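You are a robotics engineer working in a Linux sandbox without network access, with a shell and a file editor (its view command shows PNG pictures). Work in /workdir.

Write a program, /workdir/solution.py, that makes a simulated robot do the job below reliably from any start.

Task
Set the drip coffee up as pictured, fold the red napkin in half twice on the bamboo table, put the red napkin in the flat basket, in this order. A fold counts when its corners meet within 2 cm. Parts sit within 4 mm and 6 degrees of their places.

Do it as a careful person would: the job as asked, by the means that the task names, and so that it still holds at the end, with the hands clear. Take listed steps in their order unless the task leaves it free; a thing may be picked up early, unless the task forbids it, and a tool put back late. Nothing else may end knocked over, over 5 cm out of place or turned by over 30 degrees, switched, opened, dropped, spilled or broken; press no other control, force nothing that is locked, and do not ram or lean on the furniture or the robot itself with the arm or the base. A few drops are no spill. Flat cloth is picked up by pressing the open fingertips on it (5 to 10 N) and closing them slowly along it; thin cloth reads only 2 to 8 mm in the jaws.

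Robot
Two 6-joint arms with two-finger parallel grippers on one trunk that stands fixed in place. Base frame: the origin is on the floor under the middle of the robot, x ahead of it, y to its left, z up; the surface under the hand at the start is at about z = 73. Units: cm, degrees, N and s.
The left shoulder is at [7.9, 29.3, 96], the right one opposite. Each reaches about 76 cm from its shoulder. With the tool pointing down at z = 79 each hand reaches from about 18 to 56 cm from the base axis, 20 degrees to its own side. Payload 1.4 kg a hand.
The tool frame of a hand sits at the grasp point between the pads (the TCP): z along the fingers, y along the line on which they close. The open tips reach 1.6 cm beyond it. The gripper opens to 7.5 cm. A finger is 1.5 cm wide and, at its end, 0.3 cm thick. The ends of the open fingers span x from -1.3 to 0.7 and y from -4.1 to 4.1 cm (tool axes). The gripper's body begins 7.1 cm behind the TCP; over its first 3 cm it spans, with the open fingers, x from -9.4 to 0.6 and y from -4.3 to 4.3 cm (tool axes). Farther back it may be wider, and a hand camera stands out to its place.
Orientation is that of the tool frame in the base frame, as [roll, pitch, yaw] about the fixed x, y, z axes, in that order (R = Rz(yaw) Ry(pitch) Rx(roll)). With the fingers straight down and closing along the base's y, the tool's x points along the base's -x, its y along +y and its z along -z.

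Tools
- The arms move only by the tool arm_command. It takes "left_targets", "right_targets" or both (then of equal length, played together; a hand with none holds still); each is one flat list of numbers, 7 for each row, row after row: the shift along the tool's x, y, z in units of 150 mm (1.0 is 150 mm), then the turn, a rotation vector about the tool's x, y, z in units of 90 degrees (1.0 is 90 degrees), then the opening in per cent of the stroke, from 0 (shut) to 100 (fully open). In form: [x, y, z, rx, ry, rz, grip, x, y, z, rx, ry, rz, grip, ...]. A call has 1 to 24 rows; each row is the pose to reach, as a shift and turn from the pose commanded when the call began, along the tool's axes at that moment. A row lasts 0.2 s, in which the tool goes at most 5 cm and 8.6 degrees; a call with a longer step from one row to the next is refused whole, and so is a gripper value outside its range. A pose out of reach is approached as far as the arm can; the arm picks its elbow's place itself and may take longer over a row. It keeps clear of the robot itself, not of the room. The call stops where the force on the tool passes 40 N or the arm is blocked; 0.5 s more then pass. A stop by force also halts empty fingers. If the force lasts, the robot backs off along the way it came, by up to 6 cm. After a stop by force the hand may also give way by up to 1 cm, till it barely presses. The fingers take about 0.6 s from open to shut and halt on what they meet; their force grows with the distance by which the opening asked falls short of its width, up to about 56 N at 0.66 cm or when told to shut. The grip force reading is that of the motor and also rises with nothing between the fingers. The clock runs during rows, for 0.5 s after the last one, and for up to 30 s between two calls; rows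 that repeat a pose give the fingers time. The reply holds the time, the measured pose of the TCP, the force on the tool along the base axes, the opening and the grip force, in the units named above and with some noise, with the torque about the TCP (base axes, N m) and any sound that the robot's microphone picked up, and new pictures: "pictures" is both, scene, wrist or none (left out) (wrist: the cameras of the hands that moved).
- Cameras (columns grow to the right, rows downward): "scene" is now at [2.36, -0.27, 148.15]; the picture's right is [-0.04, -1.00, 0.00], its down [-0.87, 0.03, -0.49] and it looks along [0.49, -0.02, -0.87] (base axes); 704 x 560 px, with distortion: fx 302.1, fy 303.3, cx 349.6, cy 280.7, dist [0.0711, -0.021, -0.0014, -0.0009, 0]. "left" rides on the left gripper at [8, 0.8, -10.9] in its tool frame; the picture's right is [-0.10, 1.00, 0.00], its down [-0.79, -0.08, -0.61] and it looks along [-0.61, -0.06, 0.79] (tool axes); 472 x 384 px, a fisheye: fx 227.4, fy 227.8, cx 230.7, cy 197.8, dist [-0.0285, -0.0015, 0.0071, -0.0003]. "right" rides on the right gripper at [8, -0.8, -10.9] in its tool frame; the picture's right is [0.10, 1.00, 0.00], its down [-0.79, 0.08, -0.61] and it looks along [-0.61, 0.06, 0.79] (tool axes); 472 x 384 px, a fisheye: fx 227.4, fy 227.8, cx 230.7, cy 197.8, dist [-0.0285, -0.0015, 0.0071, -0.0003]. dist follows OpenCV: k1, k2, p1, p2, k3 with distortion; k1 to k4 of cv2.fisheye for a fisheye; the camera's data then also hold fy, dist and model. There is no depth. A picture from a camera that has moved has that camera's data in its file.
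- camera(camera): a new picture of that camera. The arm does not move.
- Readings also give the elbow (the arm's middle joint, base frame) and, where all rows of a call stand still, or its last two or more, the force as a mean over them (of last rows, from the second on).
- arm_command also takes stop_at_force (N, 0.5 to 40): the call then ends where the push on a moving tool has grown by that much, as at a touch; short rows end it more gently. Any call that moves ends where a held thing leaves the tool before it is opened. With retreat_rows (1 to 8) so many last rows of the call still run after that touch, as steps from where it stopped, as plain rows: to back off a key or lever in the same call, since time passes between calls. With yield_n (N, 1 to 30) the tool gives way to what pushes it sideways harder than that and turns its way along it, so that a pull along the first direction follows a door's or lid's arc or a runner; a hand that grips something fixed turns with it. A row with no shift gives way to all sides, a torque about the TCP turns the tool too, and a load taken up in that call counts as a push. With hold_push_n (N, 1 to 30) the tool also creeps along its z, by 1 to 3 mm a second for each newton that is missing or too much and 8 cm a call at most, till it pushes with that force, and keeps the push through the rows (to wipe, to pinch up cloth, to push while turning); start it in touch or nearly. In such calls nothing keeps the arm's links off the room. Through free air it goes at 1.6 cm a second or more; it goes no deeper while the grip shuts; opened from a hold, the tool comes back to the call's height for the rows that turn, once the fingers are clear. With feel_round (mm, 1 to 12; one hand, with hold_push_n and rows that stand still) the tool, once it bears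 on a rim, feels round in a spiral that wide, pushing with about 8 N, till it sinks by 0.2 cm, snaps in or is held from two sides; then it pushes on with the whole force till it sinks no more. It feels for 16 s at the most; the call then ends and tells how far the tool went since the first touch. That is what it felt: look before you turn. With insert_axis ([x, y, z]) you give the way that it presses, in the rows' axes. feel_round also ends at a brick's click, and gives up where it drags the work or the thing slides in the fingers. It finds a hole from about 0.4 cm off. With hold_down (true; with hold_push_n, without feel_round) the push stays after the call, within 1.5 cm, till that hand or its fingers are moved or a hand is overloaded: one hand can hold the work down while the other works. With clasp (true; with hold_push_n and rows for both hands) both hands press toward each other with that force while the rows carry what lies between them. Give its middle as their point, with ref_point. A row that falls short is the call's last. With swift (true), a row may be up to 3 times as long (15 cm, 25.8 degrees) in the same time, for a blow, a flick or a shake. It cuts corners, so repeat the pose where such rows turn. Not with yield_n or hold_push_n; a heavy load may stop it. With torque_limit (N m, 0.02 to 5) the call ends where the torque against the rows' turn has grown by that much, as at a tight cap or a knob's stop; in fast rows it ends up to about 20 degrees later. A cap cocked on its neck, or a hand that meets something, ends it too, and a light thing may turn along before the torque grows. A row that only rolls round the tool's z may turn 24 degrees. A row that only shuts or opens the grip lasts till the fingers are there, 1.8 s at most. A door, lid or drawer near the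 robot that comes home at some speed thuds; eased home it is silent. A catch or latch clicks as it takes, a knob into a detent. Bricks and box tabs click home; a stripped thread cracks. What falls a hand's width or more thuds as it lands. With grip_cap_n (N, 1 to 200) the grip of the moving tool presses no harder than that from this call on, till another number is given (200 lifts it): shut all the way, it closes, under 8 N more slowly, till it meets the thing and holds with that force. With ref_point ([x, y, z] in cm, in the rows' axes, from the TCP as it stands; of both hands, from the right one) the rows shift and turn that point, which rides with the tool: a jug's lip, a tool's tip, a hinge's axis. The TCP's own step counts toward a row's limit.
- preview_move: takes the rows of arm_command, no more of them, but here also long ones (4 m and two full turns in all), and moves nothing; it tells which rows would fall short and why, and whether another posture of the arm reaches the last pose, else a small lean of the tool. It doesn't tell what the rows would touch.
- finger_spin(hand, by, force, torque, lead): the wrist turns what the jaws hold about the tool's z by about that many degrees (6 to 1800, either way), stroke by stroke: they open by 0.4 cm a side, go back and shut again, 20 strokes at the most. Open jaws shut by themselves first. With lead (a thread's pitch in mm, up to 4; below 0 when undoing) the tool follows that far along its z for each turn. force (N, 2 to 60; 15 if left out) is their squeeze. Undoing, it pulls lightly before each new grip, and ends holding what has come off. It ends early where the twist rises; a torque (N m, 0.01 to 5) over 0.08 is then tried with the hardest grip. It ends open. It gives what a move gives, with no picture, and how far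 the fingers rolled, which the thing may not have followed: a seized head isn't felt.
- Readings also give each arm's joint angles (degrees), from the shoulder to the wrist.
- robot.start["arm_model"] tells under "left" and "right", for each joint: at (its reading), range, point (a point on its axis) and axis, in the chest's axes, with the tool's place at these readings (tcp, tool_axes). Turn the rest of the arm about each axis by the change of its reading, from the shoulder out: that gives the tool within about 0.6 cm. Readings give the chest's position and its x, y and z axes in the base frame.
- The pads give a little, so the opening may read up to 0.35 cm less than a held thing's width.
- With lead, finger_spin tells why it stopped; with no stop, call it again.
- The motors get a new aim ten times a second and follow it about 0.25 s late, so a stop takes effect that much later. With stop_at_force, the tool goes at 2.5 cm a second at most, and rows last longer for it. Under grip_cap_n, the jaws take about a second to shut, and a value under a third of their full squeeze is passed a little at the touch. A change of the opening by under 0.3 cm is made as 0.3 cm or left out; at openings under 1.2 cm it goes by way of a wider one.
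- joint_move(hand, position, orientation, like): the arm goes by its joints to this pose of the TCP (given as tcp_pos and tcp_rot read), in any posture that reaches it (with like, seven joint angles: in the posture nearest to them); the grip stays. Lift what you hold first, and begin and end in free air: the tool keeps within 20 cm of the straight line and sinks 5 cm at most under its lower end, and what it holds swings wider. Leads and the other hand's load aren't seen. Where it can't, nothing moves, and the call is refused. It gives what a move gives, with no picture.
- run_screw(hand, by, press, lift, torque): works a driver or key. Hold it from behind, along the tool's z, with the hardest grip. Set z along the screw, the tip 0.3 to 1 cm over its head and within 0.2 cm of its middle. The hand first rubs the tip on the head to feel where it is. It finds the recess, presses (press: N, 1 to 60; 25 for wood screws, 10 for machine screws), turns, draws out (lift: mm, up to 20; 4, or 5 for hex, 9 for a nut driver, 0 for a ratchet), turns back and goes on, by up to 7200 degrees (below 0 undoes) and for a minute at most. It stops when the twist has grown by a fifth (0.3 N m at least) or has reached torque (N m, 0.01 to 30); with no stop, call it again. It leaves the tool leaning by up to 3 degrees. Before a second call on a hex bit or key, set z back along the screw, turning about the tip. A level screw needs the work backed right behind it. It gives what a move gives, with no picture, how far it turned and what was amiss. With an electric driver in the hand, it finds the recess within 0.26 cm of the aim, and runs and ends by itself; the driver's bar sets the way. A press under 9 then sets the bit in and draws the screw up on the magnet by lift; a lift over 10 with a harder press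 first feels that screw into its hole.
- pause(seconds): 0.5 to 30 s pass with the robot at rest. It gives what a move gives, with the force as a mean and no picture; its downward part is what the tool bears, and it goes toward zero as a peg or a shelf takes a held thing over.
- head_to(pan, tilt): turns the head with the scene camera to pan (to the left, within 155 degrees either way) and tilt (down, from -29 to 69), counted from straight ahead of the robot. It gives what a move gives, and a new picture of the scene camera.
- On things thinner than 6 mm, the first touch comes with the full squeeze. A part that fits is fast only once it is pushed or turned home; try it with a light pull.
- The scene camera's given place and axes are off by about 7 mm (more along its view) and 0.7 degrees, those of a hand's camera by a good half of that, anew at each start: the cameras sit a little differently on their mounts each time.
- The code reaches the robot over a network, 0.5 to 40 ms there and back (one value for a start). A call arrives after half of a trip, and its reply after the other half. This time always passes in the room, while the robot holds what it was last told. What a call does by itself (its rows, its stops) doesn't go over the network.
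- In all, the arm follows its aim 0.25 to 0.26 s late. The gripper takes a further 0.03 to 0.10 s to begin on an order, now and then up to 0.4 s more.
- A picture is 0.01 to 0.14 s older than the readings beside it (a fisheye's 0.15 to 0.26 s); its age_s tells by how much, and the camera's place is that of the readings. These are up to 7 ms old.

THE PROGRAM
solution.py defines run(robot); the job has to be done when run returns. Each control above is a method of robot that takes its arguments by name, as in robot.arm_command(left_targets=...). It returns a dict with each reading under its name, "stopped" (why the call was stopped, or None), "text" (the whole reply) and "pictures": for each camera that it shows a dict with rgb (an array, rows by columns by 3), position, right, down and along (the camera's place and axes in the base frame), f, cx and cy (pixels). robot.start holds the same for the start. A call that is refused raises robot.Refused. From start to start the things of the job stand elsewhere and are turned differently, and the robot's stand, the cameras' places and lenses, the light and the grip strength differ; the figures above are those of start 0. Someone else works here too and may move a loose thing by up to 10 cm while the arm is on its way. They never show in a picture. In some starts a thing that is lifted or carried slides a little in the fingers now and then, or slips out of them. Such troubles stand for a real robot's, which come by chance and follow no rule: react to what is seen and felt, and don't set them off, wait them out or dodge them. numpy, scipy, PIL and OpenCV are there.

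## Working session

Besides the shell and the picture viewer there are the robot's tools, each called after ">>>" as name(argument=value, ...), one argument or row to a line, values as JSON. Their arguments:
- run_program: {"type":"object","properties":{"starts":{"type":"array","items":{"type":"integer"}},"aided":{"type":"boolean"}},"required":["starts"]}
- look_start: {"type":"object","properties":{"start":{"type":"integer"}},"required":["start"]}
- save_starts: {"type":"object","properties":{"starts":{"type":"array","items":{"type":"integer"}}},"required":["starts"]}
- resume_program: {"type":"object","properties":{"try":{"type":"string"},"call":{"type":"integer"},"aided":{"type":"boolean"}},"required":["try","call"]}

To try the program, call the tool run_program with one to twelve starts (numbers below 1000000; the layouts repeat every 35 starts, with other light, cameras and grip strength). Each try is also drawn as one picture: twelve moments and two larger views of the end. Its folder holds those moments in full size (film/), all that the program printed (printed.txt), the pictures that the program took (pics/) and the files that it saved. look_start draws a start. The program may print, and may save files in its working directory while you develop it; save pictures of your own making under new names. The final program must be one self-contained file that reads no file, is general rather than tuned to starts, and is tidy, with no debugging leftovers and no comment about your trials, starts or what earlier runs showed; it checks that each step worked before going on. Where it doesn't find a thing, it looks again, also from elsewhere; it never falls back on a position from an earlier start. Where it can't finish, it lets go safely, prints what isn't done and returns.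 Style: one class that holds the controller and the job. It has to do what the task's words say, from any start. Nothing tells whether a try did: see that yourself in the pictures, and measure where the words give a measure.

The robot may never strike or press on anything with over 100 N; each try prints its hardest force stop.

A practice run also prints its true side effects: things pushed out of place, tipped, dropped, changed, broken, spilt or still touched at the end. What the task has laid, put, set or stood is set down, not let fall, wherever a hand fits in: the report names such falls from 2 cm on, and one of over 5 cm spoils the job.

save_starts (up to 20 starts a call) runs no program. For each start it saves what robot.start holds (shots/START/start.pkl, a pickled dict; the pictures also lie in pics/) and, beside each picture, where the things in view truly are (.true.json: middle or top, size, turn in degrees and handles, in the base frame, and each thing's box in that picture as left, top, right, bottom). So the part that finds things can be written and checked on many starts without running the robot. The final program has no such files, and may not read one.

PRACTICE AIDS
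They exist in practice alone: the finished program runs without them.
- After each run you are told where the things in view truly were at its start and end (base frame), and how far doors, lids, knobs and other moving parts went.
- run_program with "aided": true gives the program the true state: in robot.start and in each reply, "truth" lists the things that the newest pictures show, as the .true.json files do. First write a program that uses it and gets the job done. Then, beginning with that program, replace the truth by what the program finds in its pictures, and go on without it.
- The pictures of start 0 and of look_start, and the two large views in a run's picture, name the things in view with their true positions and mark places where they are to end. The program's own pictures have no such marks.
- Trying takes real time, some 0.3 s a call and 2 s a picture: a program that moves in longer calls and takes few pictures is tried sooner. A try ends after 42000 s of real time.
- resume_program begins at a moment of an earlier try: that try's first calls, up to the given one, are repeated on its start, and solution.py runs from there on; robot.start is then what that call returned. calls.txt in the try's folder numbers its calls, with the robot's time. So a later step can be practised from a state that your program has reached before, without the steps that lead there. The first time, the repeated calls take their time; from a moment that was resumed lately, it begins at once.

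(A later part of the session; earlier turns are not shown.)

```bash
cd /workdir; cat src/50_class.py
```

```text
# ---------------------------------------------------------------- the controller and the job

# The filter's blocks of six numbers, each with its mean and standard deviation at the start. A joint's
# error is an offset, a sag under its load, a lag behind its last motion, and a play that any move renews.
ARM_ERRORS = {'offset': ([0] * 6, [1.5, 1.5, 1.5, 2, 2, 3]),
              'sag': ([0, 0.03, 0.1, 0.8, 0.8, 0], [0, 0.12, 0.25, 0.7, 0.7, 0.2]),
              'lag': ([0.12, 0.03, 0.03, 0, 0.05, 0.05], [0.06, 0.05, 0.06, 0.06, 0.07, 0.05]),
              'play': ([0] * 6, [0.07, 0.08, 0.1, 0.2, 0.25, 0.15]),
              'mount': ([0] * 6, [0.25, 0.25, 0.45, 0.4, 0.4, 0.4])}
BLOCKS = {'scene': ([0] * 6, [0.7, 0.7, 1.0, 0.7, 0.7, 0.7]), 'glance': ([0] * 6, [0.08] * 6),
          **{(hand, kind): prior for hand in SIDE for kind, prior in ARM_ERRORS.items()},
          **{name: ([0] * 6, [0] * 6) for name in (*RINGS, 'napkin')}}
SLOT = {key: slice(6 * i, 6 * i + 6) for i, key in enumerate(BLOCKS)}
# The share of a thing's edges that a picture has to show for it to count as seen.
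SEEN = {'server': 0.6, 'phin': 0.5, 'lid': 0.55, 'tea': 0.5, 'press': 0.5, 'pot': 0.45, 'tumbler': 0.4,
        'basket': 0.45, 'napkin': 0.55}
# The score that a search's find has to reach.
FOUND = {'server': 0.5, 'phin': 0.35, 'lid': 0.45, 'tea': 0.18, 'press': 0.38, 'pot': 0.25, 'tumbler': 0.24, 'basket': 0.38}


class Job:
    """A step that can't be done raises RuntimeError; the job then lets go, looks again and tries anew."""

    def __init__(self, robot):
        self.robot, self.reading = robot, robot.start
        self.x = np.concatenate([mean for mean, _ in BLOCKS.values()]).astype(float)
        self.spread = np.diag(np.concatenate([sigma for _, sigma in BLOCKS.values()]) ** 2)
        self.anchor, self.holder, self.fixtures, self.missed = {}, {}, {'table': shift(z=TABLE)}, set()
        self.aim = {hand: self.read(hand) for hand in SIDE}
        self.gap = {hand: self.reading[hand + '_finger_gap'] for hand in SIDE}
        self.q = {hand: joints(hand, self.read(hand)) for hand in SIDE}
        self.loads = {hand: joint_loads(hand, self.q[hand]) for hand in SIDE}
        self.sense = {hand: np.zeros(6) for hand in SIDE}
        self.mount = {hand: invert(self.read(hand)) @ camera_pose(robot.start['pictures'][hand]) for hand in SIDE}
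        self.pictures, self.seen, self.placed, self.adrift = {}, set(), [], set()

    # ------------------------------------------------------------ the belief

    def read(self, hand):
        roll, pitch, yaw = self.reading[hand + '_tcp_rot']
        return shift(*self.reading[hand + '_tcp_pos']) @ turn(2, yaw) @ turn(1, pitch) @ turn(0, roll)

    def joint_errors(self, hand, x, loads):
        offset, sag, lag, play = (x[SLOT[hand, kind]] for kind in ('offset', 'sag', 'lag', 'play'))
        return offset + sag * loads - lag * self.sense[hand] + play

    def tool(self, hand, x=None):
        """Where the hand truly is."""
        x = self.x if x is None else x
        return links(hand, self.q[hand] + self.joint_errors(hand, x, self.loads[hand]))[-1]

    def tools(self):
        return {hand: self.tool(hand) for hand in SIDE}

    def reading_for(self, hand, pose):
        """What the hand reads when it truly is at pose."""
        q = joints(hand, pose)
        return links(hand, q - self.joint_errors(hand, self.x, joint_loads(hand, q)))[-1]

    def eye(self, camera, x=None):
        x = self.x if x is None else x
        if camera == 'scene':
            return self.pictures['scene']['pose'] @ twist(x[SLOT['scene']] + x[SLOT['glance']])
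        return self.tool(camera, x) @ self.mount[camera] @ twist(x[SLOT[camera, 'mount']])

    def pose(self, name, x=None):
        x = self.x if x is None else x
        local = self.anchor[name] @ twist(x[SLOT[name]])
        return self.tool(self.holder[name], x) @ local if self.holder.get(name) else local

    def poses(self):
        return {**self.fixtures, **{name: self.pose(name) for name in self.anchor}}

    def columns(self, *owners):
        """The filter's entries that belong to these things, hands or cameras."""
        owners += ('glance',) * ('scene' in owners) + tuple(self.holder.get(owner) for owner in owners)
        return [i for key, slot in SLOT.items() if (key if isinstance(key, str) else key[0]) in owners
                for i in range(slot.start, slot.stop)]

    def learn(self, miss, *owners):
        """Updates the filter with the knowledge that miss(x) is a standard normal error."""
        prior = self.x
        for _ in range(3):
            value, slope = derive(miss, self.x, self.columns(*owners))
            gain = np.linalg.solve(slope @ self.spread @ slope.T + np.eye(len(value)), slope @ self.spread).T
            before, self.x = self.x, prior - gain @ (value - slope @ (self.x - prior))
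            if abs(self.x - before).max() < 0.3:
                break
        rest = np.eye(len(prior)) - gain @ slope
        self.spread = rest @ self.spread @ rest.T + gain @ gain.T

    def forget(self, key, kept, sigma):
        """Keeps only a share of what is known of a block, and adds new doubt."""
        slot, kept = SLOT[key], np.broadcast_to(kept, 6)
        self.x[slot] *= kept
        self.spread[slot] *= kept[:, None]
        self.spread[:, slot] *= kept
        self.spread[slot, slot] += np.diag(np.square(sigma))

    def put(self, name, pose, sigma):
        self.anchor[name], self.holder[name] = pose, None
        self.forget(name, 0, sigma)

    def loosen(self, name, slide, angle):
        """Allows for a thing's having moved: over its support, or between the pads."""
        if self.holder[name]:
            lever = invert(self.anchor[name]) @ shift(*PAD)
            slope = derive(lambda v: untwist(lever @ twist(v) @ invert(lever)), np.zeros(6), range(6))[1]
            slope *= [slide, 0.005, slide, angle / 10, angle, angle / 10]
            self.spread[SLOT[name], SLOT[name]] += slope @ slope.T
        elif self.pose(name)[2, 3] > TABLE + 0.6:
            self.forget(name, 1, [slide / 2, slide / 2, slide / 2, angle, angle, 0])
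        else:
            self.forget(name, 1, [slide, slide, 0, 0, 0, angle])

    def hand_over(self, name, holder):
        """Lets a thing ride with a hand from now on, or with none."""
        def local(x):
            return (invert(self.tool(holder, x)) if holder else np.eye(4)) @ self.pose(name, x)

        anchor, change = local(self.x), np.eye(len(self.x))
        change[SLOT[name]] = derive(lambda x: untwist(invert(anchor) @ local(x)), self.x, self.columns(name, holder))[1]
        self.spread = change @ self.spread @ change.T
        self.x[SLOT[name]] = 0
        self.anchor[name], self.holder[name] = anchor, holder

    def note(self, reply):
        self.reading = reply
        for hand in SIDE:
            q = joints(hand, self.read(hand))
            moved, self.q[hand] = q - self.q[hand], q
            if abs(moved).max() > 0.12:
                self.loads[hand] = joint_loads(hand, q)
                self.sense[hand] = np.clip(self.sense[hand] + moved / 0.2, -1, 1)
                kept = np.exp(-abs(moved) / 1.0 - 0.1)
                self.forget((hand, 'play'), kept, np.sqrt(1 - kept ** 2) * ARM_ERRORS['play'][1])
                self.forget((hand, 'offset'), 1, np.full(6, 0.015 * np.sqrt(abs(moved).max())))
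                for name in (name for name, holder in self.holder.items() if holder == hand):
                    self.loosen(name, 0.02 + 0.003 * abs(moved).max(), 0.2 + 0.03 * abs(moved).max())

    # ------------------------------------------------------------ looking

    def develop(self, camera, picture):
        picture = self.pictures[camera] = dict(picture, planes=colour_planes(picture['rgb']))
        if camera == 'scene':
            picture.update(pose=camera_pose(picture), clear=np.ones(picture['planes'].shape[:2], np.float32))
            self.forget('glance', 0, BLOCKS['glance'][1])
        else:
            tool = invert(self.eye(camera)) @ self.tool(camera)
            picture['clear'] = hand_mask(picture, tool, self.reading[camera + '_finger_gap'])
        picture['tint'] = table_tint(picture)
        return picture

    def register(self, picture, relative, edges_at, enough, *owners):
        """Fits edges whose pose in the camera's frame is relative(x), and learns from them if enough are found."""
        guess = relative(self.x)
        slope = derive(lambda x: untwist(invert(guess) @ relative(x)), self.x, self.columns(*owners))[1]
        pose, share, evidence = fit_edges(picture, guess, slope @ self.spread @ slope.T, edges_at)
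        if share >= enough:
            self.learn(lambda x: evidence[0] @ untwist(invert(pose) @ relative(x)) - evidence[1], *owners)
        return share >= enough

    def see_fingers(self, hand, picture):
        """Learns from the fingers' outline how the camera sits on the hand."""
        picture = dict(picture, planes=colour_planes(picture['rgb']), clear=np.ones(picture['rgb'].shape[:2], 'f4'))
        edges = finger_edges(self.reading[hand + '_finger_gap'])
        return self.register(picture, lambda x: invert(self.mount[hand] @ twist(x[SLOT[hand, 'mount']])),
                             lambda _: edges, 0.6, hand)

    def see(self, camera, name):
        """Looks for a thing in a camera's last picture: True if seen, False if it isn't there, None if unsure."""
        picture, eye, poses = self.pictures[camera], self.eye(camera), self.poses()

        def edges_at(pose):
            edges = unhidden_edges(name, {**poses, name: eye @ pose}, eye[:3, 3])
            if len(edges) == 0:
                return edges
            return edges[sample(picture['clear'], project(picture, carry(pose, edges[:, :3]))) > 0.9]

        def relative(x):
            return invert(self.eye(camera, x)) @ self.pose(name, x)

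        guess = relative(self.x)
        shown, whole = len(edges_at(guess)), len(thing_edges(name, invert(guess)[:3, 3]))
        if shown < max(10, 0.3 * whole):
            return None
        if self.register(picture, relative, edges_at, SEEN[name], camera, name):
            return True
        if name in self.placed or self.sunk(name) or shown < 0.6 * whole and not self.holder[name]:
            return None
        spread = self.spread.copy()
        self.loosen(name, 0.8, 6)
        if self.register(picture, relative, edges_at, SEEN[name] + 0.1, camera, name):
            return True
        self.spread = spread
        return False

    def observe(self, camera, picture):
        """Updates the belief from a picture, and returns the things that it showed."""
        self.develop(camera, picture)
        results = {name: self.see(camera, name) for name in SEEN if name in self.anchor}
        self.seen = {name for name, result in results.items() if result}
        self.missed = self.missed - self.seen | {name for name, result in results.items() if result is False}
        return self.seen

    def survey(self):
        """Parks the hands and finds with the scene camera what is not where it was thought to be."""
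        for pan, tilt, aside in ((-6, 58, 0), (-14, 62, 5), (4, 54, 8)):
            for hand in sorted(SIDE, key=lambda hand: self.read(hand)[0, 3]):
                self.park(hand, aside)
            self.note(self.robot.head_to(pan=pan, tilt=tilt))
            seen = self.observe('scene', self.reading['pictures']['scene'])
            lost = [name for name in FOUND if name not in seen and name not in self.placed and not self.holder.get(name)]
            for name in list(lost):
                others = {other: self.pose(other) for other in self.anchor if other not in lost}
                for score, pose in find_on_table(self.pictures['scene'], self.eye('scene'), name):
                    middle = np.append(carry(pose, [0, 0, 0.6]), 1.0)
                    if score > FOUND[name] and all(distance(middle, *other) > 0 for other in others.items()):
                        self.put(name, pose, [1, 1, 0.02, 0.1, 0.1, 3])
                        self.see('scene', name)
                        self.missed.discard(name)
                        lost.remove(name)
                        break
            if not lost:
                return
        raise RuntimeError('not found: ' + ', '.join(lost))

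    # ------------------------------------------------------------ moving

    def play(self, rows, look=False, **options):
        """Sends rows of (commanded pose, opening in cm) for one or both hands; tells whether all of them ran."""
        count = len(next(iter(rows.values())))
        for first in range(0, count, 24):
            targets = {}
            for hand, line in rows.items():
                back = invert(self.aim[hand])
                targets[hand + '_targets'] = [
                    float(value) for pose, gap in line[first:first + 24]
                    for value in (*untwist(back @ pose) / np.repeat([15, 90], 3), np.clip(100 * gap / STROKE, 0, 100))]
            last = first + 24 >= count
            self.note(self.robot.arm_command(pictures='wrist' if look and last else 'none', **targets, **options))
            cut = self.reading['stopped'] or 'out of reach' in self.reading['text']
            for hand, line in rows.items():
                self.aim[hand], self.gap[hand] = line[first:first + 24][-1]
                if cut or 'hold_push_n' in options:
                    self.aim[hand] = self.read(hand)
                    self.adrift.add(hand)
            for name, holder in self.holder.items():
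                if holder and self.gap[holder] == 0 and not self.holds(holder, name):
                    self.hand_over(name, None)
                    self.put(name, shift(*self.pose(name)[:2, 3], TABLE), [2, 2, 0.02, 0.1, 0.1, 3])
                    self.missed.add(name)
                    raise RuntimeError(f'the {name} slipped out of the fingers')
            if cut:
                return False
        for hand in rows if look else []:
            self.observe(hand, self.reading['pictures'][hand])
        return True

    def settle(self, hand):
        """Makes the commanded pose known again after a call that left it unknown. For free air only."""
        if hand in self.adrift:
            self.aim[hand] = self.read(hand)
            with contextlib.suppress(self.robot.Refused):
                self.note(self.robot.joint_move(hand=hand, position=self.reading[hand + '_tcp_pos'],
                                                orientation=self.reading[hand + '_tcp_rot'],
                                                like=self.reading[hand + '_joint angles']))
                self.adrift.discard(hand)

    def glide(self, ways, gap=None, speed=3.0, look=False, rest=0, **options):
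        """Moves hands together through commanded poses, easing into and out of each."""
        rows = {hand: [] for hand in ways}
        for leg in range(len(next(iter(ways.values())))):
            ends = {hand: ([self.aim[hand]] + way)[leg:leg + 2] for hand, way in ways.items()}
            if all(abs(a - b).max() < 1e-3 for a, b in ends.values()):
                continue
            cruise = max(steps_between(a, b, speed, 2.7 * speed) for a, b in ends.values())
            pace = np.minimum(1, (np.minimum(np.arange(cruise + 2), np.arange(cruise + 2)[::-1]) + 1) / 3)
            pace = pace if cruise > 1 else np.ones(1)
            for hand, (a, b) in ends.items():
                rows[hand] += [blend(a, b, share) for share in np.cumsum(pace) / pace.sum()]
        for hand, line in rows.items():
            line += [ways[hand][-1]] * max(rest, 2 * look, len(line) == 0)
        return self.play({hand: [(pose, self.gap[hand] if gap is None else gap) for pose in line]
                          for hand, line in rows.items()}, look, **options)

    def go(self, hand, *poses, **options):
        """Moves a hand through true poses."""
        return self.glide({hand: [self.reading_for(hand, pose) for pose in poses]}, **options)

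    def nudge(self, hand, pose, wiggle=0.0, **options):
        """Corrects a hand by what it lacks of a true pose nearby, so that friction is made up for.

        The command never lies more than a light push under the hand. A wiggle circles round it on the way.
        """
        wanted = self.reading_for(hand, pose)
        lead = untwist(invert(wanted) @ self.aim[hand] @ invert(self.tool(hand)) @ pose)
        lead *= np.repeat([min(1, 1.0 / (norm(lead[:3]) + 1e-9)), min(1, 1.0 / (norm(lead[3:]) + 1e-9))], 3)
        aim = wanted @ twist(lead)
        aim[2, 3] = max(aim[2, 3], self.read(hand)[2, 3] - 1.1)
        if wiggle:
            phases = np.linspace(0, np.pi, 22)
            way = [shift(*wiggle * np.sin(a) ** 0.5 * turn(2, np.degrees(6 * a))[:2, 0]) @ aim for a in phases[:-1]]
            return self.play({hand: [(pose, self.gap[hand]) for pose in way + [aim] * 3]}, **options)
        return self.glide({hand: [aim]}, **{'speed': 0.7, **options})

    def load(self, hand):
        for name, holder in self.holder.items():
            if holder == hand:
                return name, invert(self.tool(hand)) @ self.pose(name)
        return None

    def travel(self, hand, goal, spared=(), **options):
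        """Takes a hand to a true pose, over whatever stands between."""
        gap = max(self.reading[hand + '_finger_gap'], options.get('gap') or 0)
        way, _ = plan_route(hand, self.tools(), goal, gap, self.poses(), spared, self.load(hand))
        if hand in self.adrift or options.get('gap', STROKE) < gap - 0.1:
            self.go(hand, way.pop(0))
            self.settle(hand)
        if not self.go(hand, *way, **options):
            raise RuntimeError('the arm did not get to where it was sent')

    def park(self, hand, aside=0):
        """Takes a hand out of the scene camera's way; what it holds stays upright."""
        goal = tool_pose([22 - aside / 2, -(41 + aside) * SIDE[hand], 100], -20 * SIDE[hand])
        if self.load(hand):
            lean = np.degrees(np.arccos(-self.tool(hand)[2, 2]))
            goal = tool_pose([28, -(50 + aside) * SIDE[hand], 93], -40 * SIDE[hand], lean)
        if norm((self.tool(hand) - goal)[:3, 3]) > 3.5:
            self.travel(hand, goal)

    def fingers(self, hand, gap, rows=3, **options):
        line = [(self.aim[hand], value) for value in np.linspace(self.reading[hand + '_finger_gap'], gap, rows + 1)[1:]]
        return self.play({hand: line + line[-1:] * 2}, **options)
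```

```bash
cd /workdir; cat src/60_coffee.py; cat src/40_plan.py
```

```text
    # ------------------------------------------------------------ the coffee

    def off_seat(self, name):
        """A part's distance from its place, level and in height, and its tilt."""
        miss = invert(seat(name, self.poses())) @ self.pose(name)
        return norm(miss[:2, 3]), miss[2, 3], np.degrees(np.arccos(min(miss[2, 2], 1)))

    def sunk(self, name):
        """Whether the press has dipped into the cup, where little of it shows."""
        if name != 'press' or 'phin' not in self.anchor:
            return False
        level, height, _ = self.off_seat(name)
        return level < 1.5 and height < STACKING[name][2] + 0.8

    def between_pads(self, hand, name, x):
        held = invert(self.tool(hand, x)) @ self.pose(name, x)
        return np.array([carry(held, [0, 0, GRIPS[name][1] + 1])[1] / 0.06, held[1, 2] / np.radians(0.7)])

    def holds(self, hand, name):
        return abs(self.reading[hand + '_finger_gap'] - GRIPS[name][0]) < 0.7

    def withdraw(self, hand, rise, **options):
        """Draws a hand back from a thing: upward, and along the fingers where they lean."""
        start = self.tool(hand)
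        back = -start[:3, 2] * [1, 1, 0]
        self.go(hand, shift(*(back * rise * 0.7)) @ shift(z=rise) @ start, speed=1.5, **options)

    def take(self, name, hand, yaw, lean):
        """Grips a part and lifts it a little."""
        def grip(rise=0.0):
            return shift(z=rise) @ grip_pose(name, self.pose(name)[:3, 3], yaw, lean)

        self.park('left' if hand == 'right' else 'right')
        above = HEIGHTS[name] - GRIPS[name][1] + 3
        planned = self.pose(name)[:3, 3]
        self.travel(hand, grip(above), gap=opening(name), look=True)
        if name in self.missed or norm(self.pose(name)[:3, 3] - planned) > 1.5:
            raise RuntimeError(f'the {name} has been moved')
        self.go(hand, grip(above), grip(0.3), speed=1.5, look=True)
        for _ in range(5):
            if name not in self.missed and (abs(grip() - self.tool(hand))[:3, 3] < [0.2, 0.2, 0.3]).all():
                break
            self.nudge(hand, grip(), look=True)
        if name in self.missed or norm((grip() - self.tool(hand))[:3, 3]) > 0.7:
            raise RuntimeError(f'the {name} is not between the fingers')
        self.fingers(hand, GRIPS[name][0] + 0.5, 2, grip_cap_n=GRIP_FORCE)
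        self.fingers(hand, 0, 1, grip_cap_n=GRIP_FORCE)
        if not self.holds(hand, name):
            raise RuntimeError(f'the fingers missed the {name}')
        self.forget(name, 1, [0.15, 0.15, 0.03, 1.5, 1.5, 0])
        self.learn(lambda x: self.between_pads(hand, name, x), hand, name)
        self.hand_over(name, hand)
        self.go(hand, shift(z=2) @ self.tool(hand), speed=1.0, look=True)

    def holding_at(self, hand, foot, yaw):
        """The hand's pose that has the held part upright at foot."""
        back = invert(self.load(hand)[1])
        return shift(*foot) @ turn(2, yaw + 90 - heading(back[:2, 1])) @ back

    def let_go(self, name, hand, rest):
        """Opens the fingers on a part that should come to rest at the given pose, and looks at it."""
        self.fingers(hand, GRIPS[name][0] + 0.5, 3)
        self.put(name, rest, [0.12, 0.12, 0.1, 1.5, 1.5, 0])
        self.missed.discard(name)
        self.fingers(hand, min(GRIPS[name][0] + 1.3, STROKE), 2, look=True)
        self.withdraw(hand, HEIGHTS[name] - GRIPS[name][1] + 2, look=True)

    def set_down(self, name, hand, yaw):
        """Brings the held part over its place, lowers it in and lets go."""
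        depth = STACKING[name][2]

        def over(rise):
            return self.holding_at(hand, seat(name, self.poses())[:3, 3] + [0, 0, rise], yaw)

        def step(rise, wiggle=0.0):
            for support in supports(name):
                self.loosen(support, 0.02 + wiggle / 5, 0.15)
            self.nudge(hand, over(rise), wiggle, look=True)
            return self.off_seat(name)[:2]

        self.travel(hand, over(depth + 2), supports(name), speed=2.0, look=True)
        if 'server' in self.missed:
            self.survey()
            self.travel(hand, over(depth + 2), supports(name), speed=2.0, look=True)
        level, height, _ = self.off_seat(name)
        for attempt in range(4):
            for _ in range(7):
                if level < 0.1 and height < depth + 1.0:
                    break
                level, height = step(max(depth + 0.6, height - 0.7))
            stalls = 0
            while height > (0.5 if name == 'press' else 0.15) and stalls < (1 if height < 0.3 else 4):
                before = height
                level, height = step(max(height - 0.9, -0.2), 0.17 * max(stalls - 1 + attempt, 0) * (stalls > 0))
                stalls += height > before - 0.12
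            if height < max(0.35, depth / 4):
                break
            level, height = step(depth + 1.2)
        else:
            raise RuntimeError(f'the {name} does not go into its place')
        self.let_go(name, hand, seat(name, self.poses()))

    def put_back(self, hand):
        """Stands a held part on a free spot of the table."""
        name = self.load(hand)[0]
        yaw, foot = heading(-self.tool(hand)[:2, 0]), self.origin
        self.travel(hand, self.holding_at(hand, foot + [0, 0, 1.5], yaw), speed=2.0, look=True)
        for _ in range(5):
            if self.pose(name)[2, 3] > foot[2] + 0.15:
                self.nudge(hand, self.holding_at(hand, foot, yaw), look=True)
        self.let_go(name, hand, shift(*self.pose(name)[:2, 3], foot[2]))

    def place(self, name):
        merit, hand, lean, yaw_up, yaw_down = plan_part(name, self.poses())
        if merit < 0:
            raise RuntimeError(f'there is no room to handle the {name}')
        self.origin = self.pose(name)[:3, 3]
        self.take(name, hand, yaw_up, lean)
        self.set_down(name, hand, yaw_down)
        level, height, tilt = self.off_seat(name)
        if level > 0.3 or abs(height) > 0.35 or tilt > 4 or name in self.missed:
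            raise RuntimeError(f'the {name} does not sit in its place')
        self.placed.append(name)


# ---------------------------------------------------------------- room to move

# The coffee in the card's order: each part's support, its height on it, and how deep it dips in.
STACKING = {'tumbler': ('server', BOARD, 0.7), 'phin': ('tumbler', 7.25, 0.55), 'press': ('phin', 1.95, 4.15),
            'lid': ('phin', 5.4, 0.7), 'pot': ('server', BOARD, 0.7), 'tea': ('server', BOARD, 0.7)}
# How each part is held: its width in the jaws and the height of the fingertips on it.
GRIPS = {'tumbler': (5.5, 5.2), 'phin': (5.4, 3.5), 'press': (1.2, 2.7), 'lid': (1.45, 1.8),
         'pot': (4.1, 2.3), 'tea': (4.6, 2.3)}
PAD = np.array([-0.35, 0, 0.9])
GRIP_FORCE = 35
# Flat things as rounded boxes: corner radius, bottom, top and half the straight lengths.
SLABS = {'server': [(2.07, 0, RING_TOP, 6.4, 4.7)], 'basket': [(1.5, 0, 2.4, 8.5, 8.5)],
         'napkin': [(0.1, 0, 0.1, 15, 15)], 'card': [(0.1, 0, 31, 5, 28)], 'table': [(0.1, -30, 0, 200, 200)]}
CARD = shift(8.3) @ turn(1, 28) @ shift(5)  # it leans back, close behind the server
HAND_BALLS = np.array([[x, y, -8.6, 1.3] for x in (-0.6, -4.4, -8.2) for y in (-3.9, 0, 3.9)]
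                      + [[-4.4, 0, z, 3.3] for z in (-12, -17, -22)]
                      + [[8.7, 0.8, -12.2, 2.3], [8.7, -0.8, -12.2, 2.3], [5, 0, -13, 1.3], [2, 0, -13, 1.3]])
FINGER_BALLS = np.array([[0.7 - r - share * (2 - 2 * r + 0.86 * (TIP - z)), r, z, r] for share in (0, 0.5, 1)
                         for z, r in ((1.4, 0.2), (0, 0.3), (-1.5, 0.45), (-3, 0.75), (-4.5, 1.1), (-6, 1.3))])


def opening(name):
    return min(GRIPS[name][0] + 2.2, STROKE)


def seat(name, poses):
    support, height, _ = STACKING[name]
    return poses[support] @ shift(*SEATS.get(name, (0, 0))[:2], height)


def supports(name):
    return {STACKING[name][0]} | supports(STACKING[name][0]) if name in STACKING else set()


def grip_pose(name, foot, yaw, lean):
    """The tool's pose for holding a part that stands upright at foot."""
    pose = tool_pose([0, 0, 0], yaw, lean)
    axis, lowest = carry(pose, PAD), carry(pose, [0.5, 0, TIP])
    return shift(*(foot - [axis[0], axis[1], lowest[2] - GRIPS[name][1]])) @ pose


def distance(balls, name, pose):
    """The least distance of balls (x, y, z, radius in the last axis) from a thing."""
    points = carry(invert(pose), balls[..., :3])
    least = np.inf
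    for radius, bottom, top, *straight in BODIES.get(name) or SLABS[name]:
        out = norm(np.maximum(abs(points[..., :2]) - (straight or 0), 0), axis=-1) - radius
        up = np.maximum(points[..., 2] - top, bottom - points[..., 2])
        gap = np.hypot(np.maximum(out, 0), np.maximum(up, 0)) + np.minimum(np.maximum(out, up), 0)
        least = min(least, (gap - balls[..., 3]).min())
    return least


def clearance(tools, gap, poses, spared=(), load=None):
    """The least distance of the hand from the things, over the given tool poses.

    load is a held part's name and pose in the tool. It and the fingers' ends may touch the spared things.
    """
    fingers = np.vstack([(FINGER_BALLS + [0, gap / 2, 0, 0]) * [1, side, 1, 1] for side in (1, -1)])
    ends, body = fingers[fingers[:, 2] > -2], np.vstack([fingers[fingers[:, 2] <= -2], HAND_BALLS])
    if load:
        rim = [[r * np.cos(a), r * np.sin(a), z] for r, bottom, top in BODIES[load[0]] for z in (bottom, top)
               for a in np.arange(10) * np.pi / 5]
        ends = np.vstack([ends, np.column_stack([carry(load[1], rim), np.zeros(len(rim))])])
    balls = np.vstack([body, ends])
    balls = np.array([np.column_stack([carry(tool, balls[:, :3]), balls[:, 3]]) for tool in tools])
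    return min(distance(balls[:, :len(body)] if name in spared else balls, name, pose)
               for name, pose in poses.items() if not (load and name == load[0]))


def outward(hand, point):
    """The level direction from a shoulder to a point."""
    way = np.array([point[0] - 6, point[1] + 30 * SIDE[hand], 0])
    return way / norm(way)


def best_yaw(hand, name, foot, lean, poses, spared, rise):
    """The merit and the yaw of the best way to come down on a part's place by rise."""
    options = [(-np.inf, 0.0)]
    for swing in range(-90, 91, 10):
        yaw = heading(outward(hand, foot)) + swing
        tools = [shift(z=z) @ grip_pose(name, foot, yaw, lean) for z in (0, rise / 2, rise)]
        slack = min(leeway(hand, tools[0]), leeway(hand, tools[2]))
        if slack > 2:
            room = clearance(tools, opening(name), poses, spared)
            merit = min(room, 1.2) * 2 + min(room, 3) * 0.3 + min(slack, 10) / 8 - abs(swing) / 150
            options.append((merit - 10 * (room < 0.4), yaw))
    return max(options)


def plan_part(name, poses, hands=SIDE):
    """The best merit, hand, lean, and yaws for taking and for setting a part; the merit is over 0 if it can be done."""
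    others = {other: pose for other, pose in poses.items() if other != name}
    plans = []
    for hand, lean in itertools.product(hands, range(10, 57, 4)):
        down, yaw_down = best_yaw(hand, name, seat(name, poses)[:3, 3], lean, others, supports(name),
                                  STACKING[name][2] + 1)
        if down > -5:
            up, yaw_up = best_yaw(hand, name, poses[name][:3, 3], lean, others, supports(name), 4)
            plans.append((min(up, down) + 0.2 * max(up, down) - lean / 50, hand, lean, yaw_up, yaw_down))
    return max(plans, default=(-np.inf, None, 0, 0, 0))


def plan_coffee(poses, names):
    """The merit of the worst step in setting up these parts."""
    poses, merits = dict(poses), []
    for name in names:
        merits.append(plan_part(name, poses)[0])
        poses[name] = seat(name, poses)
    return min(merits)


def steps_between(start, end, stride, angle):
    change = untwist(invert(start) @ end)
    return int(np.ceil(max(norm(change[:3]) / stride, norm(change[3:]) / angle, 1e-6)))


def plan_route(hand, hands, goal, gap, poses, spared=(), load=None):
    """Waypoints that rise, cross and come down, as low as the things allow; and their clearance."""
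    def raised(pose, height, back):
        low, out = pose[2, 3], outward(hand, pose[:3, 3])
        pose = shift(*-back * out) @ shift(z=max(height - low, 0)) @ pose
        for _ in range(20):
            q = joints(hand, pose)
            step = (float(body_room(hand, q) < 2.5) - (q[2] < 30)) * out - [0, 0, q[3] > 85 and pose[2, 3] > low + 1]
            if not step.any():
                break
            pose = shift(*step) @ pose
        return pose

    def apart(tools):
        return min(room_between({**hands, hand: tool}) for tool in tools)

    start = hands[hand]
    wanted = min(2.5, clearance([start, goal], gap, poses, spared, load) - 0.1)
    lowest, routes = max(start[2, 3], goal[2, 3]), []
    for height, (back, aside) in itertools.product(np.arange(lowest, max(lowest + 5, 103), 2), ((0, 0), (5, 0), (10, 0), (0, 10))):
        way = [start, raised(start, height, 0), raised(shift(y=-aside * SIDE[hand]) @ goal, height, back), goal]
        if back or aside:
            way.insert(3, raised(goal, min(height, goal[2, 3] + 4), 0))
        tools = [blend(a, b, share) for a, b in zip(way, way[1:])
                 for share in np.linspace(0, 1, steps_between(a, b, 1.5, 6) + 1)[1:]]
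        over = [tool for tool in tools if min(norm((tool - end)[:2, 3]) for end in (start, goal)) > 1.5]
        room = min(clearance(tools, gap, poses, spared, load) - wanted,
                   clearance(over, gap, poses, (), load) - min(wanted, 1.5) if over else 0)
        room += min(0, min(leeway(hand, tool) for tool in tools) - 0.5)
        room += min(0, apart(tools[::2]) - min(2.5, apart([start, goal]) - 0.2))
        routes.append((room, way[1:]))
        if room >= 0:
            break
    room, way = max(routes, key=lambda route: route[0])
    return way, room + wanted
```

```bash
cd /workdir/tmp; cat f4.py; cat sm.py; python3 f4.py 034; python3 f4.py 033
```

```text
# f4.py runs: fold 1 pair offsets (along,out,z) at hold, open, rise, F1
from rp import *
for run in sys.argv[1:]:
    L=load(run.replace('_','_start'));last=None;rows=[]
    F=[e for e in L if e['where'].startswith('second')][0]
    C=np.array(F['state']['truth']['red napkin']['own_corners']);R=turn(2,heading(C[3]-C[2]))[:3,:3]
    E=[e for e in L if e['where'].startswith('first') and e['cam']=='left']
    S=E[-5:]+[F]
    for a,b in((0,3),(1,2)):
        print(run[4:],'%d-%d'%(a,b),' | '.join('%s %4.1f,%4.1f,%3.1f'%(e['where'].split('>')[-1][:4],*((lambda C:(C[a]-C[b])@R)(np.array(e['state']['truth']['red napkin']['own_corners'])))) for e in S),'gap',E[-3]['state']['reading'][('left','right')[a]+'_finger_gap'])
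# sm.py RUN [tags]: per start, offsets (along, out, z) in the packet's own frame: 0-3, 1-2, 2-3
from rp import *
for d in sorted(glob.glob('/workdir/runs/'+sys.argv[1]+'*')):
    L=load(d.split('/')[-1]);o=open(d+'/out.txt').read();k=d.split('start')[-1];print(k,o.split('\n')[0][:90],o.split('\n')[-4][14:70] if 'Traceback' in o else '')
    S={}
    for e in L:
        t=e['state']['truth'].get('red napkin');w=e['where'].split('>')
        if not t or t['lies_open']>.9: continue
        if 'survey' in w and 'recover' not in w: S.setdefault({'sec':'F1','sto':'F2','sur':'END'}.get(w[0][:3],w[0][:3]),e)
        elif w[0].startswith('second') and w[-1]=='smooth' and e['cam']=='left': S.setdefault('opn',e)
        elif w[0].startswith('second') and 'smooth' in w and w[-1]=='rise' and e['cam']=='left': S.setdefault('smo',e)
        elif w[0]=='stow' and w[-1]=='rise': S['pin']=e
    for tag,e in S.items():
        if len(sys.argv)>2 and tag not in sys.argv[2:]: continue
        t=e['state']['truth']['red napkin'];C=np.array(t['own_corners']);f=lambda v:'%4.1f,%4.1f,%4.1f'%tuple(v@R)
        a=heading(C[3]-C[2]) if tag=='F1' else heading((C[3]+C[0])/2-t['centre'])-45;R=turn(2,a)[:3,:3]
        print('   %-3s#%d a%3.0f 0-3 %s | 1-2 %s'%(tag,e['i'],a,f(C[0]-C[3]),f(C[1]-C[2])),'' if tag=='F1' else '| 2-3 %s MAX %.1f xy %.1f'%(f(C[2]-C[3]),norm(C[:,None]-C,axis=2).max(),norm(C[:,None,:2]-C[:,:2],axis=2).max()))Traceback (most recent call last):
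  File "/workdir/tmp/f4.py", line 4, in <module>
    L=load(run.replace('_','_start'));last=None;rows=[]
  File "/workdir/tmp/rp.py", line 9, in load
    L=[];f=open(glob.glob('/workdir/runs/'+run+'/log.pkl')[0],'rb')
                ~~~~~~~~~~~~~~~~~~~~~~~~~~~~~~~~~~~~~~~~~~^^^
IndexError: list index out of range
Traceback (most recent call last):
  File "/workdir/tmp/f4.py", line 4, in <module>
    L=load(run.replace('_','_start'));last=None;rows=[]
  File "/workdir/tmp/rp.py", line 9, in load
    L=[];f=open(glob.glob('/workdir/runs/'+run+'/log.pkl')[0],'rb')
                ~~~~~~~~~~~~~~~~~~~~~~~~~~~~~~~~~~~~~~~~~~^^^
IndexError: list index out of range
```

```bash
cd /workdir/tmp; python3 f4.py $(ls ../runs | grep ^034 | sed 's/start//'); echo; python3 f4.py $(ls ../runs | grep ^033 | sed 's/start//') 2>&1 | tail -16
```

```text
612 0-3 lead -0.5,-13.6,9.9 | lead  0.1,-7.3,6.2 | lead -0.2,-5.9,3.8 | open  0.4,-3.0,1.9 | lead  0.4,-1.4,0.9 | surv  0.4,-1.4,0.9 gap 0.17
612 1-2 lead  1.1,-12.9,8.9 | lead  1.0,-6.5,5.4 | lead  1.5,-4.5,2.7 | open  1.3,-2.4,0.1 | lead  1.3,-2.4,0.1 | surv  1.3,-2.4,0.1 gap 0.2
616 0-3 lead  0.7,-13.4,9.1 | lead  0.5,-7.1,5.5 | lead  0.1,-4.9,2.9 | open  0.7,-1.6,0.3 | lead  0.7,-1.6,0.3 | surv  0.7,-1.6,0.3 gap 0.18
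616 1-2 lead  1.6,-11.8,8.5 | lead  1.2,-5.8,5.1 | lead  1.5,-3.8,3.1 | open  1.8,-1.3,0.1 | lead  1.8,-1.3,0.1 | surv  1.8,-1.3,0.1 gap 0.16
621 0-3 lead  0.4,-14.3,10.3 | lead  0.5,-7.7,5.3 | lead  0.4,-5.7,3.4 | open  1.0,-1.6,0.4 | lead  1.0,-1.6,0.4 | surv  1.0,-1.6,0.4 gap 0.21
621 1-2 lead  2.8,-12.9,10.1 | lead  2.1,-6.5,6.6 | lead  1.8,-3.9,4.7 | open  1.7,-0.9,1.6 | lead  1.7,-0.9,1.6 | surv  1.7,-0.9,1.6 gap 0.07
628 0-3 lead  0.7,-13.6,9.4 | lead  0.5,-7.5,5.4 | lead  0.3,-5.7,3.0 | open -0.3, 0.3,0.2 | lead -0.3, 0.3,0.2 | surv -0.3, 0.3,0.2 gap 0.2
628 1-2 lead  1.2,-12.3,8.4 | lead  1.1,-6.7,4.8 | lead  0.9,-4.3,2.8 | open  0.7,-0.9,0.2 | lead  0.7,-0.9,0.2 | surv  0.7,-0.9,0.2 gap 0.2
631 0-3 lead -0.5,-13.0,8.9 | lead  0.1,-7.3,5.6 | lead -0.0,-5.5,3.0 | open  0.2,-1.0,0.5 | lead  0.2,-1.0,0.5 | surv  0.2,-1.0,0.5 gap 0.19
631 1-2 lead  0.7,-12.0,8.4 | lead  0.6,-6.1,4.8 | lead  0.7,-3.9,2.8 | open  1.3,-1.4,0.3 | lead  1.3,-1.4,0.3 | surv  1.3,-1.4,0.3 gap 0.19
636 0-3 lead  0.5,-12.6,11.0 | lead  1.2,-5.7,4.4 | lead  0.9,-5.5,2.6 | open  1.9,-2.7,0.6 | lead  1.9,-2.7,0.6 | surv  1.9,-2.7,0.6 gap 0.19
636 1-2 lead  1.5,-11.4,8.4 | lead  2.0,-6.2,5.0 | lead  2.2,-4.0,3.1 | open  3.1, 0.2,0.0 | lead  3.1, 0.2,0.0 | surv  3.1, 0.2,0.0 gap 0.17
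639 0-3 lead  0.1,-13.5,8.8 | lead  0.3,-8.6,5.7 | lead -0.5,-5.7,3.2 | open -1.3, 0.1,0.5 | lead -1.3, 0.1,0.5 | surv -1.3, 0.1,0.5 gap 0.18
639 1-2 lead  1.7,-12.1,8.5 | lead  1.2,-6.1,5.3 | lead  1.2,-4.4,2.4 | open  0.2,-2.3,0.2 | lead  0.2,-2.3,0.2 | surv  0.2,-2.3,0.2 gap 0.16
642 0-3 lead  0.2,-12.9,8.6 | lead  0.1,-7.6,5.7 | lead  0.1,-5.2,3.2 | open -1.2,-3.5,3.5 | lead -0.6, 0.1,1.0 | surv -0.6, 0.1,1.0 gap 0.18
642 1-2 lead  0.8,-12.7,8.5 | lead  0.5,-5.8,4.9 | lead  0.8,-3.9,2.9 | open  0.3,-0.8,0.1 | lead  0.3,-0.8,0.1 | surv  0.3,-0.8,0.1 gap 0.18

595 0-3 lead  0.8,-14.8,11.3 | lead  1.0,-11.9,8.3 | lead  0.7,-5.7,4.7 | lead  0.3,-4.1,2.2 | lead  0.6,-1.2,0.9 | surv  0.6,-1.2,0.9 gap 0.2
595 1-2 lead  1.3,-16.1,10.6 | lead  1.6,-10.9,8.5 | lead  1.2,-4.5,4.8 | lead  1.2,-2.5,1.9 | lead  1.2,-0.5,0.3 | surv  1.2,-0.5,0.3 gap 0.2
596 0-3 lead  0.5,-11.9,9.2 | lead  0.2,-5.9,5.9 | lead -0.1,-4.2,3.1 | open -0.6, 0.4,0.1 | lead -0.6, 0.4,0.1 | surv -0.6, 0.4,0.1 gap 0.18
596 1-2 lead  1.6,-11.4,8.1 | lead  0.8,-5.1,4.5 | lead  1.1,-2.8,2.6 | open  0.8, 0.3,0.0 | lead  0.8, 0.3,0.0 | surv  0.8, 0.3,0.0 gap 0.2
597 0-3 lead  0.1,-12.1,8.7 | lead -0.0,-5.9,5.2 | lead -0.0,-4.4,2.8 | open  0.6,-1.4,0.7 | lead  0.6,-1.4,0.7 | surv  0.6,-1.4,0.7 gap 0.2
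597 1-2 lead  0.7,-11.1,10.0 | lead  0.6,-4.7,6.5 | lead  1.1,-3.2,3.5 | open  1.7, 1.0,0.1 | lead  1.7, 1.0,0.1 | surv  1.7, 1.0,0.1 gap 0.17
598 0-3 lead  0.3,-12.6,9.2 | lead  0.3,-6.4,5.9 | lead  0.1,-4.1,3.3 | open  0.1, 0.4,0.2 | lead  0.1, 0.4,0.2 | surv  0.1, 0.4,0.2 gap 0.17
598 1-2 lead  0.7,-11.0,8.3 | lead  0.6,-4.8,4.8 | lead  0.9,-2.6,2.8 | open  1.2,-0.3,0.2 | lead  1.2,-0.3,0.2 | surv  1.2,-0.3,0.2 gap 0.2
602 0-3 lead -1.2,-11.3,7.1 | lead -0.4,-5.9,4.0 | lead -0.1,-4.0,0.9 | open  0.4,-3.2,0.2 | lead  0.2,-2.0,0.2 | surv  0.2,-2.0,0.2 gap 0.17
602 1-2 lead  0.4,-10.6,8.4 | lead  1.0,-5.1,4.9 | lead  1.4,-2.8,1.9 | open  1.4, 0.1,0.5 | lead  1.4, 0.1,0.5 | surv  1.4, 0.1,0.5 gap 0.2
604 0-3 lead  0.4,-11.0,7.9 | lead  0.4,-5.7,5.0 | lead -0.1,-4.4,2.9 | open  1.1,-1.8,0.2 | lead  1.1,-1.8,0.2 | surv  1.1,-1.8,0.2 gap 0.18
604 1-2 lead  1.5,-11.4,8.5 | lead  1.4,-4.9,5.0 | lead  1.7,-3.3,2.8 | open  2.7, 0.5,0.1 | lead  2.7, 0.5,0.1 | surv  2.7, 0.5,0.1 gap 0.19
605 0-3 lead  0.7,-12.1,8.8 | lead  0.6,-6.1,5.1 | lead  0.2,-4.3,2.4 | open  0.5,-0.4,0.7 | lead  0.5,-0.4,0.7 | surv  0.5,-0.4,0.7 gap 0.2
605 1-2 lead  1.5,-11.5,8.3 | lead  1.1,-4.7,4.8 | lead  1.3,-3.3,1.7 | open  1.4,-0.3,0.3 | lead  1.4,-0.3,0.3 | surv  1.4,-0.3,0.3 gap 0.2
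607 0-3 lead -0.2,-11.8,8.8 | lead -0.0,-5.8,5.7 | lead  0.2,-4.3,3.4 | open  0.0, 0.6,0.4 | lead  0.0, 0.6,0.4 | surv  0.0, 0.6,0.4 gap 0.2
607 1-2 lead  0.8,-11.4,8.4 | lead  0.5,-4.9,4.7 | lead  1.1,-2.6,2.7 | open  0.8, 0.6,0.0 | lead  0.8, 0.6,0.0 | surv  0.8, 0.6,0.0 gap 0.2
```

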